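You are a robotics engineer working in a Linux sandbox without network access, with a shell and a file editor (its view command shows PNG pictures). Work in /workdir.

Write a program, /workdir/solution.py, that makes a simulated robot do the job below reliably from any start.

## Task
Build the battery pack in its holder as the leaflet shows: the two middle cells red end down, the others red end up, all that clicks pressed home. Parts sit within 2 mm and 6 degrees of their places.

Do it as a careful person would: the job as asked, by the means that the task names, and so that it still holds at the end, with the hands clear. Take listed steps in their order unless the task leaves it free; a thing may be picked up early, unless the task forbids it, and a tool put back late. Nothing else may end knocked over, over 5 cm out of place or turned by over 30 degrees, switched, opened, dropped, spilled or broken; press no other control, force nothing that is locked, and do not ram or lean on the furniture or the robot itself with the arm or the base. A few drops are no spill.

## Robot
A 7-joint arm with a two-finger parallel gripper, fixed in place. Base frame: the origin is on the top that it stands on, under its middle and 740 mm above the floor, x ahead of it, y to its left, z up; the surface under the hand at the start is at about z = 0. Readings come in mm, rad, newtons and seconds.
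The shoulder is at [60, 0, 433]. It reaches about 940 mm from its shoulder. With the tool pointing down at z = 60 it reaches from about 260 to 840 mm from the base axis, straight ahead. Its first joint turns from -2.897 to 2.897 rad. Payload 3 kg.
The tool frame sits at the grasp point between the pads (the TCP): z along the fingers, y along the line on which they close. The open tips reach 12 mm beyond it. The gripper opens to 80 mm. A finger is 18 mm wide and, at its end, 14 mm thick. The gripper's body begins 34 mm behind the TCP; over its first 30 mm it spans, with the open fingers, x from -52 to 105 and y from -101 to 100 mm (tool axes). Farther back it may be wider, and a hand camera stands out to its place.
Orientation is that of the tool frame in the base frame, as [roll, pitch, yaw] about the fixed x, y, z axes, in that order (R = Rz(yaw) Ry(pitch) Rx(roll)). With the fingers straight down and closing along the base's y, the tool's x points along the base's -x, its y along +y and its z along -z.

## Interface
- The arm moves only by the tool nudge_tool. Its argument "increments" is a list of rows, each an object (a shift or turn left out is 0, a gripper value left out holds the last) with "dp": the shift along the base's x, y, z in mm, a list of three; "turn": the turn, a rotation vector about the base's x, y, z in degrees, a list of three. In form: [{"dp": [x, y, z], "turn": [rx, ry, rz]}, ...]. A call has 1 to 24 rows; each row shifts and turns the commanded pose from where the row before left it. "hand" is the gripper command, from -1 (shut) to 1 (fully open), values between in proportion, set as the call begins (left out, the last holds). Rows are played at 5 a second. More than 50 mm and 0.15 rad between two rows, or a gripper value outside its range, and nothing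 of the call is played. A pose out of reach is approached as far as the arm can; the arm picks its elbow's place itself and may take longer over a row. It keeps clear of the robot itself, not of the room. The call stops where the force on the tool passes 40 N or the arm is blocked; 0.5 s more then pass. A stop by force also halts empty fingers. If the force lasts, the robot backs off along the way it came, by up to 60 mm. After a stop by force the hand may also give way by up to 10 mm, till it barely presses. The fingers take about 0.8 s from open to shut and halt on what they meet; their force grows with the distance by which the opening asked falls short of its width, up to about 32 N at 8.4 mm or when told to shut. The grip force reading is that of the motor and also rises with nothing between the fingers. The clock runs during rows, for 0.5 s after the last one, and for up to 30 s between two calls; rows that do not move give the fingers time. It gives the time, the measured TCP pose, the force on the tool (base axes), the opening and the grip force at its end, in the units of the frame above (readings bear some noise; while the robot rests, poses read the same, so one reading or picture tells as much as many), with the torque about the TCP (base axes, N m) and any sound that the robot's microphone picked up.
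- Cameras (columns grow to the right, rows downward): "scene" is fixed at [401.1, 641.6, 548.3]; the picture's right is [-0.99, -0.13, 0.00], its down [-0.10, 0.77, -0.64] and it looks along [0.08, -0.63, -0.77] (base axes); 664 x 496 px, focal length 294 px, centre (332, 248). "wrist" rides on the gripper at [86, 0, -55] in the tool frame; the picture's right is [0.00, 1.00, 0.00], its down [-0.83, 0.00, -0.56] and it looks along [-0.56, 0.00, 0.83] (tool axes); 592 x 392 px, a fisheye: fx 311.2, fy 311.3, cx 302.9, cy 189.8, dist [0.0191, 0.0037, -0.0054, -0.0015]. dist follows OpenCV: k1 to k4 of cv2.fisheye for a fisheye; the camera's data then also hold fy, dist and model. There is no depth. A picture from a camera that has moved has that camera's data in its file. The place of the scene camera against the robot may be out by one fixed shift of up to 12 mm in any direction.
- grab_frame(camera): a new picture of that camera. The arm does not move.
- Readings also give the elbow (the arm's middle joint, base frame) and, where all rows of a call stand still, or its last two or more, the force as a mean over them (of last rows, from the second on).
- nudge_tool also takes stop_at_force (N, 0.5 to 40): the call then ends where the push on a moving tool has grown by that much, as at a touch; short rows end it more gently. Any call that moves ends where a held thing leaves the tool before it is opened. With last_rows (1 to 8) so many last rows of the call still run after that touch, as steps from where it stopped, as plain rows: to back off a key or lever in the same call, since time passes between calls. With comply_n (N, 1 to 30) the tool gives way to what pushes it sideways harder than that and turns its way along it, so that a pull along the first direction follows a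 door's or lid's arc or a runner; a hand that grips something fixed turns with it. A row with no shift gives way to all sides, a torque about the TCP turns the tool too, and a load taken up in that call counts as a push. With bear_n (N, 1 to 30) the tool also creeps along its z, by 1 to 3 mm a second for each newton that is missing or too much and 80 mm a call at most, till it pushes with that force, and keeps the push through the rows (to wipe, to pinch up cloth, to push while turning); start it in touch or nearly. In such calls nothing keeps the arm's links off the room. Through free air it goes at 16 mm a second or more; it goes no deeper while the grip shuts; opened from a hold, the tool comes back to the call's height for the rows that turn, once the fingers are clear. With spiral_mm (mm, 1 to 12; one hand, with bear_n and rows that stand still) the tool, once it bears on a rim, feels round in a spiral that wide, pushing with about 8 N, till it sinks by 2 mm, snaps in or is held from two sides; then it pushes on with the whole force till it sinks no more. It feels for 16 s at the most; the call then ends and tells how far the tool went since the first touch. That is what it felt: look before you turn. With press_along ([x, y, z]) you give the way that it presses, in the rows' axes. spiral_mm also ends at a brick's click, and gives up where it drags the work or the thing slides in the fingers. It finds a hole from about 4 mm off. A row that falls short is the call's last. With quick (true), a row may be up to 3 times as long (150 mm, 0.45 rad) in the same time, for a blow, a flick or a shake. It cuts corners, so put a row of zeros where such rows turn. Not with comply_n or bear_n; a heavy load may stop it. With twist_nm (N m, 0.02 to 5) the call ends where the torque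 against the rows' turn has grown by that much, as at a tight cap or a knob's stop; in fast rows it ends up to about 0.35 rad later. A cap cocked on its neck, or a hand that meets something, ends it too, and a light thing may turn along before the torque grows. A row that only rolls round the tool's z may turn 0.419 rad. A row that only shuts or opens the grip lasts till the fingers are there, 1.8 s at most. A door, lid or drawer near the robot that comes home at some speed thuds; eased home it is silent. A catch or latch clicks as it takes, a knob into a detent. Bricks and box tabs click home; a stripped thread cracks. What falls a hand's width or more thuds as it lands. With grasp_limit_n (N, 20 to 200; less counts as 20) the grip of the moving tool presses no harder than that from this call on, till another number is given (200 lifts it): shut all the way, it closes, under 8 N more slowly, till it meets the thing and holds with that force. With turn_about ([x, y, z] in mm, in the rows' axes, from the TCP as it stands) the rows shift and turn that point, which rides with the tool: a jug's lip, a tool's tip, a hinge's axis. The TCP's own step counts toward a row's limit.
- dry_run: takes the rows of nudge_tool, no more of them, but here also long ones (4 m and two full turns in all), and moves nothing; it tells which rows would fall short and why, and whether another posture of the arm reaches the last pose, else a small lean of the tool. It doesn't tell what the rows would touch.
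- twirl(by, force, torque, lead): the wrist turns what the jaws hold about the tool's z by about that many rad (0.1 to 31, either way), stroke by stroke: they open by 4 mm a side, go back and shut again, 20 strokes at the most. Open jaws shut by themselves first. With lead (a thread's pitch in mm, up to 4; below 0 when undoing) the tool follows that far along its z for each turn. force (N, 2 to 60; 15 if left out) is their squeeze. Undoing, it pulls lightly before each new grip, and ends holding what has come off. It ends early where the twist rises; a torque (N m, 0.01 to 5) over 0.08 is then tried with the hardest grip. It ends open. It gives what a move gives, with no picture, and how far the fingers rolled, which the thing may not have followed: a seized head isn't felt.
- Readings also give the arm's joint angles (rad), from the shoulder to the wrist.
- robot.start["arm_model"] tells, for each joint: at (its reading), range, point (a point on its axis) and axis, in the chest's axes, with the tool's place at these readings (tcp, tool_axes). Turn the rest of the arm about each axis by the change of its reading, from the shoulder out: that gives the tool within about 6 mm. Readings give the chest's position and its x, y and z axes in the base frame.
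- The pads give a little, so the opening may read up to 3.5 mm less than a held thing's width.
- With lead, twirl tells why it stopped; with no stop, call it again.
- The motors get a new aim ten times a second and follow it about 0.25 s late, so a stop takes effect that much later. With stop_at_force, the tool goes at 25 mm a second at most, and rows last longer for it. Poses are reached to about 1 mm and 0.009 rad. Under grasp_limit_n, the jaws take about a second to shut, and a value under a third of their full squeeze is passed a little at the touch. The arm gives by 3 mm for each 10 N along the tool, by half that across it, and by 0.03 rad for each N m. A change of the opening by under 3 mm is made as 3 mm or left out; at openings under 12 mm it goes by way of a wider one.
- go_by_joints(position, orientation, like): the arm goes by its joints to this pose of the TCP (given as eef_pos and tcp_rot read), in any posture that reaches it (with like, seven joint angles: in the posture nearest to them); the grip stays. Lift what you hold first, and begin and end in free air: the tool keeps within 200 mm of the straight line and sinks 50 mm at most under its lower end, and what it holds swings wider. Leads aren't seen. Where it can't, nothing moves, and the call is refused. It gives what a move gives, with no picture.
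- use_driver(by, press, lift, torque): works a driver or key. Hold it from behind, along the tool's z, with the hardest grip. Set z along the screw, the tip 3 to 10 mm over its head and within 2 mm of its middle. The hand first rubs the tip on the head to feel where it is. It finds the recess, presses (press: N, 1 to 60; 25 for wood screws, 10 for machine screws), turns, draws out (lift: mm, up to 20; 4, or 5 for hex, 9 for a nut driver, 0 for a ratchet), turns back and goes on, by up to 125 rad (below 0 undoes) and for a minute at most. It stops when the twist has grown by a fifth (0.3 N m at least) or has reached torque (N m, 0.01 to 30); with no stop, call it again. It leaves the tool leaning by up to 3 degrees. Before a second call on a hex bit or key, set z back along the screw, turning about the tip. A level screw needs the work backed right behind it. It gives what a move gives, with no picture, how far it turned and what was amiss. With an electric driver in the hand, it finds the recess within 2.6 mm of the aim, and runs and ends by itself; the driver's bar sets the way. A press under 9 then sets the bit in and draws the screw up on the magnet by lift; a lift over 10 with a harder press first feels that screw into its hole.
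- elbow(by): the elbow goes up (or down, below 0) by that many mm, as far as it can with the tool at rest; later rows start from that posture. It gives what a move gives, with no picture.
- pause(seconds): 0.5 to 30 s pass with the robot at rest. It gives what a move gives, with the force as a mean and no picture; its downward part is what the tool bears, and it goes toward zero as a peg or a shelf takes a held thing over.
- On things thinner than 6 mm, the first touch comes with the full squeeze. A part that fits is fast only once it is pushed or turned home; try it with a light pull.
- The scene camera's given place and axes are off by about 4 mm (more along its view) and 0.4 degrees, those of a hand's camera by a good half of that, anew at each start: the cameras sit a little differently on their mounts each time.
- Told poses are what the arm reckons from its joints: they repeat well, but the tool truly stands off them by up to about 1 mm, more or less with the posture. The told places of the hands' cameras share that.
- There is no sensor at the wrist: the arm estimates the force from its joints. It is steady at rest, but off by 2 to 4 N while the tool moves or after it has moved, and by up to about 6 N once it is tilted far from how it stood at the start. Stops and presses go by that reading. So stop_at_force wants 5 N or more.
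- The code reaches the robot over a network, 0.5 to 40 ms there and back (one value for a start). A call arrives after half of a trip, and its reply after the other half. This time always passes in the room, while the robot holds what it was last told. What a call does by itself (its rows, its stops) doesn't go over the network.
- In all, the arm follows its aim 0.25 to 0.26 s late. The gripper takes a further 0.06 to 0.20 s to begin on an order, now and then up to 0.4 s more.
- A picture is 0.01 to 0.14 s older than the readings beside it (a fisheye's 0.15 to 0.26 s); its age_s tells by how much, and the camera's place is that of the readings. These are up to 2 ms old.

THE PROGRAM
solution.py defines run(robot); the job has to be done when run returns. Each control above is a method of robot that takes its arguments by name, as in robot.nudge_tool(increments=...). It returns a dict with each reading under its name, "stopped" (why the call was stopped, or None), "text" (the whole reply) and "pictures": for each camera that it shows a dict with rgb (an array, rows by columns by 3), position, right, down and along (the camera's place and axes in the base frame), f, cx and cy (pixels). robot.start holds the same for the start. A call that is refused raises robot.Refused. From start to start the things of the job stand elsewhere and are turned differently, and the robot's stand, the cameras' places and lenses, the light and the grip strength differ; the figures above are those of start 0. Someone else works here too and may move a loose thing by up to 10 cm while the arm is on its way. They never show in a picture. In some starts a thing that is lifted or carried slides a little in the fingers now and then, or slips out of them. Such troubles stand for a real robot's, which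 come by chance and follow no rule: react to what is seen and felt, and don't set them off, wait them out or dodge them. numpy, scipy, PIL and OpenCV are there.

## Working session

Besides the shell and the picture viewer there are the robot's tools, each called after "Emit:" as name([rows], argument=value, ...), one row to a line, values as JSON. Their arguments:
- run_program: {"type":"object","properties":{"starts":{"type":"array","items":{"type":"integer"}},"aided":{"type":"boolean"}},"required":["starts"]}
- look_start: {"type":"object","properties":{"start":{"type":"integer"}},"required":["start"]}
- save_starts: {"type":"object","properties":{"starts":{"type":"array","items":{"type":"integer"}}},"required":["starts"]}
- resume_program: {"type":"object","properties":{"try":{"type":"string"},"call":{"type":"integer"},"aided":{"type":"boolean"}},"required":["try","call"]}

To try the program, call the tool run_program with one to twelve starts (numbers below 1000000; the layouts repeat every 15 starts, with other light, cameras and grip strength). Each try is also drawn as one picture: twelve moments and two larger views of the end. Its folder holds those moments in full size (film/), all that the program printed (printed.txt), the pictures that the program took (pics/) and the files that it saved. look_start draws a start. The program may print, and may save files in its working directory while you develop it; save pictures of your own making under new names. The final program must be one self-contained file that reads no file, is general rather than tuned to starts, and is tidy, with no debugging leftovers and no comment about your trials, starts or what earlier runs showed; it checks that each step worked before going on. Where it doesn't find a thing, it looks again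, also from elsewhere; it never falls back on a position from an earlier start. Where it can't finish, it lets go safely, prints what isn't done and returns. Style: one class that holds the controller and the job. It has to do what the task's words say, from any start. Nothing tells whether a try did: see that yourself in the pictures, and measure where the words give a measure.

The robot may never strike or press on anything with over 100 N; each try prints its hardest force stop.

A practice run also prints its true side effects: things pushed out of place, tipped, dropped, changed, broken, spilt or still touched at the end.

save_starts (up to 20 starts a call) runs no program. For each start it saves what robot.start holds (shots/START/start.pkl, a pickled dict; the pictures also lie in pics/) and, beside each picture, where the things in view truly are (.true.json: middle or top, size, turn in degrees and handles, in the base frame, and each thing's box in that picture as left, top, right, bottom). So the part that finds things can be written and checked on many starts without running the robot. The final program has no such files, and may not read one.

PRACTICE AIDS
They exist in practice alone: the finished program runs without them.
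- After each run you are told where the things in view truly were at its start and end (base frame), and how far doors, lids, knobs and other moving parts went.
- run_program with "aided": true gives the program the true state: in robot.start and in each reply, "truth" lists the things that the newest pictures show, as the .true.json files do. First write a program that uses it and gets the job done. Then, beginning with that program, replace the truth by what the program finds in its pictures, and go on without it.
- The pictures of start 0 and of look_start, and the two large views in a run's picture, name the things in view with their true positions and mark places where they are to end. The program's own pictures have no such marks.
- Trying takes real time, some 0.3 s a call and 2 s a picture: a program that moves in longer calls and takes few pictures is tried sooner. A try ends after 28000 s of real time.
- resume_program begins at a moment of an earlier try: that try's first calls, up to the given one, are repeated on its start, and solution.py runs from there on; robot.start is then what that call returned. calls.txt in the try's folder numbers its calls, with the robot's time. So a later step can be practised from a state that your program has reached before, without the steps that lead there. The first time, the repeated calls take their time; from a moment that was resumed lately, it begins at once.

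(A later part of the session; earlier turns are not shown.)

View /tmp/a.png

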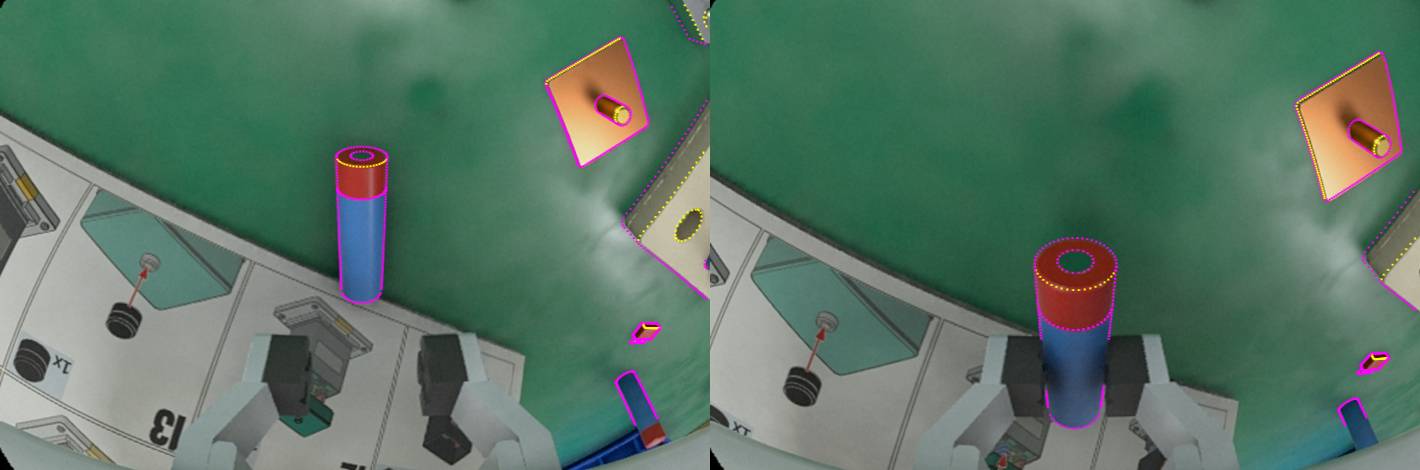

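```bash
cd /workdir && ls && wc -l src/*.py
```

```text
dev
pics
runs
shots
solution.py
src
start0
   39 src/00_head.py
  181 src/10_geometry.py
  128 src/20_models.py
  391 src/30_vision.py
   53 src/40_arm.py
   52 src/50_grasps.py
  742 src/60_builder.py
 1586 total
```

```bash
cd /workdir && cat src/00_head.py src/10_geometry.py src/20_models.py
```

```text
"""Builds the battery pack in its holder. Lengths are in mm, poses are 4 x 4 matrices."""
from functools import cache
from types import SimpleNamespace

import cv2
import numpy as np
from numpy.linalg import inv, norm
from scipy.ndimage import distance_transform_edt, grey_dilation
from scipy.spatial import cKDTree
from scipy.spatial.transform import Rotation

X, Y, Z = np.eye(3)
FACETS = np.array([[np.cos(a), np.sin(a), 0] for a in np.arange(24) * np.pi / 12] + [Z, -Z])
OPPOSITE = (FACETS @ FACETS.T).argmin(1)
QUARTERS = Rotation.create_group("O").as_matrix()   # the 24 turns of a cube
CAMERA, SIGHT = np.array([85.65, 0, -54.6]), np.array([-.5622, 0, .827])   # the wrist camera, in the tool's frame
BACK = 60     # how far behind a grasp the hand stops for a last look
WALL = 500    # how far behind the holder the wall stands
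STIFFNESS = 3   # of the arm, in N/mm

# A colour is a set of strokes in the plane of log(red / green), log(blue / green):
# from, to, width, and the least and most log brightness.
HUES = {
    "bench": [(-.17, -.11, -.55, -.23, .06, 3.75, 5.3), (-.55, -.23, -1.6, -.37, .08, 3.3, 4.9)],
    "pcb": [(-.2, -.14, -.4, -.27, .06, 4.3, 5.3), (-.35, -.32, -1.1, -.52, .09, 3.2, 4.9)],
    "chip": [(0, .03, -.12, -.02, .1, 2, 4.5), (0, .03, -.5, -.24, .11, 2, 4.1)],
    "lamp": [(-.25, -.1, -.35, .3, .2, 4.4, 6)],
    "black": [(0, .03, -.12, -.02, .1, 2, 4.35), (0, .03, -.5, -.2, .11, 2, 3.55)],
    "slate": [(-.02, .03, -.12, .06, .09, 3.4, 4.85), (-.1, .06, -.38, -.08, .09, 3.1, 4.15)],
    "white": [(0, 0, -.06, .02, .075, 4.3, 6), (-.05, 0, -.2, -.08, .05, 3.9, 4.6)],
    "wood": [(.05, -.13, .02, -.2, .07, 4, 5.6)],
    "red": [(.42, -.03, 1.3, -.15, .22, 3, 5.4)],
    "blue": [(-.2, .27, -.9, .33, .18, 3, 5.2), (-.4, .5, -.9, .6, .2, 3, 5.2)],
    "copper": [(.27, -.36, .55, -.55, .12, 3.5, 5.7)],
    "gold": [(0, -.45, .15, -.7, .2, 3.6, 5.7), (.2, -.6, .65, -1.15, .19, 3, 5.5)],
    "yellow": [(.1, -.42, .2, -1.6, .13, 3.8, 5.6)],
    "teal": [(-.5, -.03, -1.5, -.13, .07, 3.4, 5.3)],
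}
COLOURS = list(HUES)


# ---------------------------------------------------------------- geometry

def turn(axis, degrees):
    return Rotation.from_rotvec(np.radians(degrees) * np.asarray(axis, float)).as_matrix()


def pose(R=np.eye(3), p=(0, 0, 0)):
    T = np.eye(4)
    T[:3, :3], T[:3, 3] = R, p
    return T


def apply(T, points):
    return np.asarray(points, float) @ T[:3, :3].T + T[:3, 3]


def shifted(T, by):
    """One pose or many, moved without turning."""
    return T + pose(p=by) - np.eye(4)


def nudged(T, step, about):
    """T shifted by step[:3] and turned by the rotation vector step[3:] about a point."""
    R = Rotation.from_rotvec(step[3:]).as_matrix()
    return pose(R @ T[:3, :3], R @ (T[:3, 3] - about) + about + step[:3])


def rotvec(R):
    return Rotation.from_matrix(R).as_rotvec()


def angle(A, B):
    """Degrees between the orientations of two poses."""
    return np.degrees(np.arccos(np.clip((np.sum(A[:3, :3] * B[:3, :3]) - 1) / 2, -1, 1)))


def unit(v):
    return v / (norm(v, axis=-1, keepdims=True) + 1e-12)


def grid(*axes):
    return np.stack(np.meshgrid(*axes, indexing="ij"), -1).reshape(-1, len(axes)).astype(float)


def outline(x, y, w, h, r, step):
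    """Points round a rounded rectangle, and the outward normals there."""
    points, normals = [], []
    for k, (sx, sy) in enumerate([(1, 1), (-1, 1), (-1, -1), (1, -1)]):
        corner = np.array([x + sx * (w / 2 - r), y + sy * (h / 2 - r)])
        count = int(round(r * np.pi / 2 / step))
        for a in (k + (np.arange(count) + .5) / max(count, 1)) * np.pi / 2:
            normals.append([np.cos(a), np.sin(a)])
            points.append(corner + r * np.array(normals[-1]))
        a, length = (k + 1) * np.pi / 2, (h if k % 2 else w) - 2 * r
        n, count = np.array([np.cos(a), np.sin(a)]), int(round(length / step))
        for s in (np.arange(count) + .5) / max(count, 1) * length:
            normals.append(n)
            points.append(corner + r * n + s * np.array([-n[1], n[0]]))
    return np.reshape(points, (-1, 2)), np.reshape(normals, (-1, 2))


def make_shape(slabs):
    """A body made of slabs (colour, x, y, width, depth, corner radius, bottom, top).

    A slab of colour None is a hole in the last solid slab before it."""
    size = np.array([s[1:] for s in slabs], float)
    solid = np.array([s[0] is not None for s in slabs])
    owner = np.maximum.accumulate(np.where(solid, np.arange(len(slabs)), 0))
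    x, y, w, h, r, z0, z1 = size.T
    reach = (size[:, :2] @ FACETS[:-2, :2].T + r[:, None]
             + np.c_[w / 2 - r, h / 2 - r] @ abs(FACETS[:-2, :2]).T)
    low, high = np.c_[x - w / 2, y - h / 2, z0][solid].min(0), np.c_[x + w / 2, y + h / 2, z1][solid].max(0)
    step = np.clip(norm(high - low) / 60, .8, 4)
    rims = []
    for i, s in enumerate(size):
        points, normals = outline(*s[:5], step)
        for z in s[5:] if s[6] - s[5] > .3 else s[6:]:
            ones = np.ones((len(points), 1))
            rims.append(np.hstack([points, z * ones, -normals[:, 1:], normals[:, :1], 0 * ones, i * ones]))
    shape = SimpleNamespace(
        size=size, solid=solid, owner=owner, planes=np.c_[reach, z1, -z0].astype("f"), step=step,
        colour=np.array([COLOURS.index(slabs[i][0]) for i in owner]), rims=np.vstack(rims),
        low=low, high=high, middle=(low + high) / 2, radius=norm(high - low) / 2, templates={})
    skin = []
    for s in size[solid]:
        gap = max(2.5, 2 * step)
        points = outline(*s[:5], min(gap, s[4] + 1))[0] if s[4] > 2 else outline(*s[:4], 0, gap)[0]
        corners = s[:2] + grid([-1, 1], [-1, 1]) * (s[2:4] / 2 - .3 * s[4])
        face = s[:2] + grid(*[np.linspace(-1, 1, int(d / gap / 2) + 2) * (d / 2 - .3 * s[4]) for d in s[2:4]])
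        for z in np.linspace(s[5], s[6], int((s[6] - s[5]) / gap / 2) + 2):
            ring = np.vstack([points, corners] + [face] * (z in s[5:]))
            skin.append(np.c_[ring, np.full(len(ring), z)])
    skin = np.vstack(skin)
    shape.skin = skin[abs(distance(shape, skin)) < .35]
    return shape


def distance(shape, points):
    """Signed distance of points, given in the shape's frame, from the shape."""
    x, y, w, h, r, z0, z1 = shape.size.T
    p = points[..., None]
    a, b = abs(p[..., 0, :] - x) - w / 2 + r, abs(p[..., 1, :] - y) - h / 2 + r
    side = np.hypot(np.maximum(a, 0), np.maximum(b, 0)) + np.minimum(np.maximum(a, b), 0) - r
    level = np.maximum(z0 - p[..., 2, :], p[..., 2, :] - z1)
    d = np.hypot(np.maximum(side, 0), np.maximum(level, 0)) + np.minimum(np.maximum(side, level), 0)
    for i in np.flatnonzero(~shape.solid):
        d[..., shape.owner[i]] = np.maximum(d[..., shape.owner[i]], -d[..., i])
    return d[..., shape.solid].min(-1)


def cast(shape, T, origin, rays):
    """Where unit rays first meet a shape at pose T: distance (inf if nowhere), slab and facet."""
    origin, rays = (origin - T[:3, 3]) @ T[:3, :3], rays @ T[:3, :3]
    depth, slab, facet = np.full(len(rays), np.inf), np.zeros(len(rays), int), np.zeros(len(rays), int)
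    near = np.flatnonzero(norm(np.cross(shape.middle - origin, rays), axis=1) < shape.radius)
    if not len(near):
        return depth, slab, facet
    rate = (rays[near] @ FACETS.T + 1e-9).astype("f")[:, None]
    t = (shape.planes - (FACETS @ origin).astype("f")) / rate
    entering, leaving = np.where(rate < 0, t, -1e9), np.where(rate > 0, t, 1e9)
    t_in, t_out = entering.max(2), leaving.min(2)
    hit = np.where(shape.solid, t_in, t_out)
    good = (t_in < t_out) & (hit > 0) & (hit >= t_in[:, shape.owner]) & (hit < t_out[:, shape.owner])
    for i in np.flatnonzero(~shape.solid):
        good &= ~((shape.owner == shape.owner[i]) & (hit > t_in[:, i, None]) & (hit < t_out[:, i, None]))
    hit = np.where(good, hit, np.inf)
    rows, first = np.arange(len(near)), hit.argmin(1)
    depth[near], slab[near] = hit[rows, first], first
    facet[near] = np.where(shape.solid[first], entering[rows, first].argmax(1),
                           OPPOSITE[leaving[rows, first].argmin(1)])
    return depth, slab, facet


def bottom(shape, T):
    """The height of a shape's lowest point, for one pose or many."""
    return (T[..., 2, :3] @ shape.skin.T).min(-1) + T[..., 2, 3]


def level(shape, T):
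    """A pose turned about the shape's middle till its most upright axis is plumb."""
    up = np.argmax(abs(T[2, :3]))
    lean = np.cross(T[:3, up] * np.sign(T[2, up]), Z)
    return nudged(T, np.r_[0, 0, 0, unit(lean) * np.arcsin(norm(lean))], apply(T, shape.middle))


def variants(shape, T, rests):
    """The poses, turned from T by quarters, in which the shape lies at the same place in one of the rests."""
    found, middle, flat = {}, apply(T, shape.middle), level(shape, T)
    for Q in QUARTERS:
        R = T[:3, :3] @ Q
        if any(flat[2, :3] @ Q @ rest[2, :3] > .7 for rest in rests):
            P = pose(R, middle - R @ shape.middle)
            found[tuple(np.rint(Q[:, 2] if is_round(shape) else Q.ravel()))] = shifted(P, Z * (bottom(shape, T) - bottom(shape, P)))
    return list(found.values())


def is_round(shape, T=np.eye(4)):
    """Whether a shape in this pose looks the same from all sides."""
    return abs(T[2, 2]) > .99 and not shape.size[:, :2].any() and np.allclose(shape.size[:, 2], 2 * shape.size[:, 4])


def clearance(shape, poses, points, most=12.):
    """For each pose of a shape, how near it comes to the points, up to a limit."""
    result = np.full(len(poses), most)
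    for k, T in enumerate(poses):
        local = (points - T[:3, 3]) @ T[:3, :3]
        local = local[(abs(local - shape.middle) < (shape.high - shape.low) / 2 + most).all(1)]
        result[k] = distance(shape, local).min(initial=most)
    return result


def overlap(shape, T, others):
    """How deep a shape would reach into the bench or other things."""
    points, depth = apply(T, shape.skin), -bottom(shape, T) - shape.radius ** 2 / 400
    for other, at in others:
        if norm(apply(at, other.middle) - apply(T, shape.middle)) < other.radius + shape.radius:
            depth = max(depth, -clearance(other, [at], points)[0], -clearance(shape, [T], apply(at, other.skin))[0],
                        12 * (other is shape) - norm(apply(at, other.middle) - apply(T, shape.middle)) / 2)
    return depth


def lies_on(thing, other):
    """Whether a thing touches another or lies just over it."""
    return clearance(thing.shape, [thing.T, shifted(thing.T, -Z * 8)], apply(other.T, other.shape.skin)).min() < 3


# ---------------------------------------------------------------- the things

def block(colour, w, h, r, z0, z1, x=0, y=0):
    return colour, x, y, w, h, r, z0 - .01 * (not colour), z1 + .01 * (not colour)


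def disc(colour, d, z0, z1, x=0, y=0):
    return block(colour, d, d, d / 2, z0, z1, x, y)


def bus_plate(width):
    return [block("copper", width, 43.4, 1.5, 0, 1), disc("gold", 7.8, 1, 15.7)]


SIDES, PITCH = (-1, 1), 21.8
BORES = [(x, y) for x in (0, -PITCH, PITCH) for y in (-12.35, 12.35)]
POSTS = (-10.8, PITCH)
SHAPES = {name: make_shape(slabs) for name, slabs in {
    "holder": [block("white", 124.2, 88.2, 4, 0, 10), block("yellow", 32, 8.2, 0, 2, 10.2, y=-40.2)]
    + [block("white", 6, 69, 0, 10, 17, x=40.6 * s) for s in SIDES]
    + [block("white", 20, 6, 0, 10, 17, 27.5 * s, 31.7 * t) for s in SIDES for t in SIDES]
    + [disc("white", 8.7, 10, 11.4, 53.2 * s, 34.1 * t) for s in SIDES for t in SIDES],
    "rack": [block("wood", 152.6, 100.5, 5, 0, 16)]
    + [disc(None, 19.4, 4, 16, x, 26 * s) for x in (-48, 0, 48) for s in SIDES],
    "tray": [block("wood", 196, 72, 5, 0, 8), block("wood", 9, 23, 3, 8, 16, x=84)]
    + [block("wood", 5, 60, 0, 8, 16, x=x) for x in (-82.5, -36.5, 4, 50)],
    "plinth": [block("black", 300, 348, 0, 72, 104, 0, 42), disc("white", 160, 0, 330, 60)],
    "leaflet": [block("white", 420, 3, 0, 0, 297), block("white", 420, 100, 0, 60, 220, y=50)],
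    "bin": [block("blue", 210, 250, 0, 0, 100, -550, 370)],
    "foot": [block("slate", 74.2, 56.1, 2.5, 0, 11), block(None, 69, 50.8, .5, 6, 11)]
    + [disc("gold", 11.1, 6, 6.2, *b) for b in BORES],
    "lower spacer": [block("black", 68, 50, 2, 0, 20)] + [disc(None, 19, 0, 20, *b) for b in BORES],
    "cell": [disc("blue", 18.35, 0, 52.2), disc("red", 18.35, 52.2, 64.9), disc("white", 8.1, 64.9, 65.1),
             disc("white", 15, -.1, 0)],
    "upper spacer": [block("white", 68, 50, 2, 0, 14), block(None, 42.2, 45.4, .3, 11, 14, x=-10.9),
                     block(None, 20.4, 45.4, .3, 11, 14, x=21.8)]
    + [disc(None, 12.1, 9, 11, *b) for b in BORES] + [disc(None, 19, 0, 9, *b) for b in BORES],
    "wide bus plate": bus_plate(40.5),
    "narrow bus plate": bus_plate(18.6),
    "insulating plate": [block("yellow", 66, 48, 2, 0, 3)] + [disc(None, 9, 0, 3, x) for x in POSTS],
    "board": [block("pcb", 62, 44, 1.5, 0, 1.6)] + [disc(None, 8.8, 0, 1.6, x) for x in POSTS]
    + [s for x in POSTS for s in (disc("gold", 13.2, 1.6, 1.8, x), disc(None, 8.8, 1.6, 1.8, x))]
    + [block("chip", 6.9, 5.9, 0, 1.6, 3.3, x, 16 * s) for x in (-12.5, -3.5, 18.7, 26.7) for s in SIDES]
    + [block("chip", 4.2, 16, .3, 1.6, 7, x=5.6), block("chip", 7.8, 21.6, 3, 1.6, 9.6, x=-24.4),
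       block(None, 2.6, 16.5, .3, 1.6, 9.6, x=-24.4)],
    "fuse": [block("red", 4.8, 19, .5, 6.3, 18.1)] + [block("white", .8, 5.5, 0, 0, 6.3, y=4.8 * s) for s in SIDES],
    "indicator": [block("blue", 11.8, 22.7, 3, 0, 14)]
    + [block("lamp", 3, 3, 0, 14, 14.2, y=4.83 * k) for k in (-1.5, -.5, .5, 1.5)],
    "sleeve": [block("slate", 74, 56, 2, 0, 73), block(None, 70, 52, .5, 0, 73),
               block("white", 54.6, .2, 0, 25.7, 50.2, y=-28.1)],
    "lid": [block("teal", 74.2, 56.2, 5, 4, 25), disc("white", 8.8, 25, 30), disc(None, 5.2, 25, 30),
            block("teal", 69, 51, 3, 0, 4)],
    "cap": [disc("black", 15.8, 0, 10.7)],
}.items()}

# What the fingers may pinch, where that isn't the part's first slab.
HANDLES = {
    "cell": [disc("blue", 18.35, 0, 65)],
    "wide bus plate": bus_plate(0)[1:],
    "narrow bus plate": bus_plate(0)[1:],
    "board": [block("chip", 4.2, 16, .3, 1.6, 7, x=5.6), block("chip", 7.8, 21.6, 3, 1.6, 9.6, x=-24.4)],
}
# The rib and the print that tell these parts from themselves turned half round an axis: rows of points on the mark.
MARKS = {
    "upper spacer": SimpleNamespace(axis=Z, rows=grid(np.arange(6, 16, .5), range(-5, 6), [13]).reshape(20, -1, 3)),
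    "sleeve": SimpleNamespace(axis=-Y, rows=grid(np.r_[-23:-17:.5, 17:23:.5], [-28.2], range(29, 36)).reshape(24, -1, 3)),
}
FURNITURE = ["plinth", "holder", "leaflet", "bin", "rack", "tray"]
SEARCH_ORDER = FURNITURE + ["insulating plate", "lid", *["cell"] * 6, "sleeve", "upper spacer", "foot", "lower spacer",
                            "wide bus plate", "narrow bus plate", "indicator", "fuse", "board", "cap"]
LEANING = ("fuse", "board")
SOFT = ("cap",)
TIGHT = ("fuse",)   # doesn't slide into its seat but has to be pushed from the rim on
LEAST = {"board": .28, "foot": .33}   # the quality at which a match is believed, where not 0.4
UPRIGHT, INVERTED = np.eye(3), turn(X, 180)
ON_SIDES = [turn(X, -90), turn(X, 90), turn(Y, -90), turn(Y, 90)]
# How the parts can lie on the bench, the usual way first.
RESTS = {
    "cell": [UPRIGHT, ON_SIDES[0], INVERTED], "cap": [UPRIGHT, ON_SIDES[0]], "fuse": ON_SIDES[2:],
    "sleeve": ON_SIDES + [UPRIGHT, INVERTED],
    "lower spacer": [UPRIGHT] + ON_SIDES[::2],
    **{name: [UPRIGHT, INVERTED] + ON_SIDES for name in ("foot", "upper spacer", "indicator", "lid")},
    **{name: [UPRIGHT, INVERTED] for name in ("wide bus plate", "narrow bus plate", "board")},
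    **{name: [UPRIGHT] for name in ("insulating plate", "holder", "rack", "tray")},
}


def step(name, bases, place, entry, flipped=False, yaws=(0, 180), early=0, tilt=8, snaps=False, spread=0):
    """A step of the leaflet. The part goes to a place in the holder's frame, onto the bases, which it first
    meets entry mm higher up. The fingers let go early mm higher up and may lean by tilt degrees.
    They press it home opened by spread mm."""
    return SimpleNamespace(name=name, bases=bases, entry=entry, early=early, tilt=tilt, yaws=yaws, snaps=snaps,
                           spread=spread, seat=pose(INVERTED if flipped else UPRIGHT, place))


ANY_YAW, PLATES = range(0, 360, 30), ["wide bus plate", "narrow bus plate"]
STEPS = [
    step("foot", ["holder"], (0, 0, 10), 7),
    step("lower spacer", ["foot"], (0, 0, 16), 5),
    *[step("cell", ["lower spacer"], (x, y, 16 if x else 81), 20, not x, ANY_YAW, 13, 0) for x, y in BORES],
    step("upper spacer", ["cell"], (0, 0, 71.8), 9, yaws=[0]),
    *[step(name, ["upper spacer"], (x, 0, 83), 3) for name, x in zip(PLATES, POSTS)],
    step("insulating plate", PLATES, (0, 0, 86), 13, yaws=[0], early=3, tilt=31),
    step("board", ["insulating plate"], (0, 0, 89), 10, yaws=[0]),
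    step("fuse", ["board"], (-24.4, 0, 92.6), 6.3, tilt=61, snaps=True),
    step("indicator", ["board"], (5.6, 0, 90.8), 5.4, snaps=True),
    step("sleeve", ["upper spacer"], (0, 0, 21), 68, yaws=[0], snaps=True, spread=42),
    step("lid", ["sleeve"], (0, 0, 91.2), 4, snaps=True, spread=20),
    step("cap", ["lid"], (0, 0, 116.7), 4.5, yaws=ANY_YAW, snaps=True),
]


@cache
def hand_shape(inner, outer, pad=0):
    """The gripper in the tool's frame, its fingers anywhere between two openings and its body padded."""
    body = [(62, 202, 25, -34, 0), (32, 36, 0, -46, -36), (42, 46, 0, -48.5, 73), (30, 46, 0, -58, 90)]
    finger = [(18, 14, -8, 12.3, 0), (21, 17, -22, -8, 2), (22, 26, -34, -22, 0)]
    return make_shape([block("white", w + 2 * pad, h + 2 * pad, r, -110, z + pad, x) for w, h, r, z, x in body]
                      + [disc("white", 115, -260, -110)]
                      + [block("black", w, h + (outer - inner) / 2, 0, z0, z1, y=s * ((outer + inner) / 4 + h / 2 + y))
                         for w, h, z0, z1, y in finger for s in SIDES])
```

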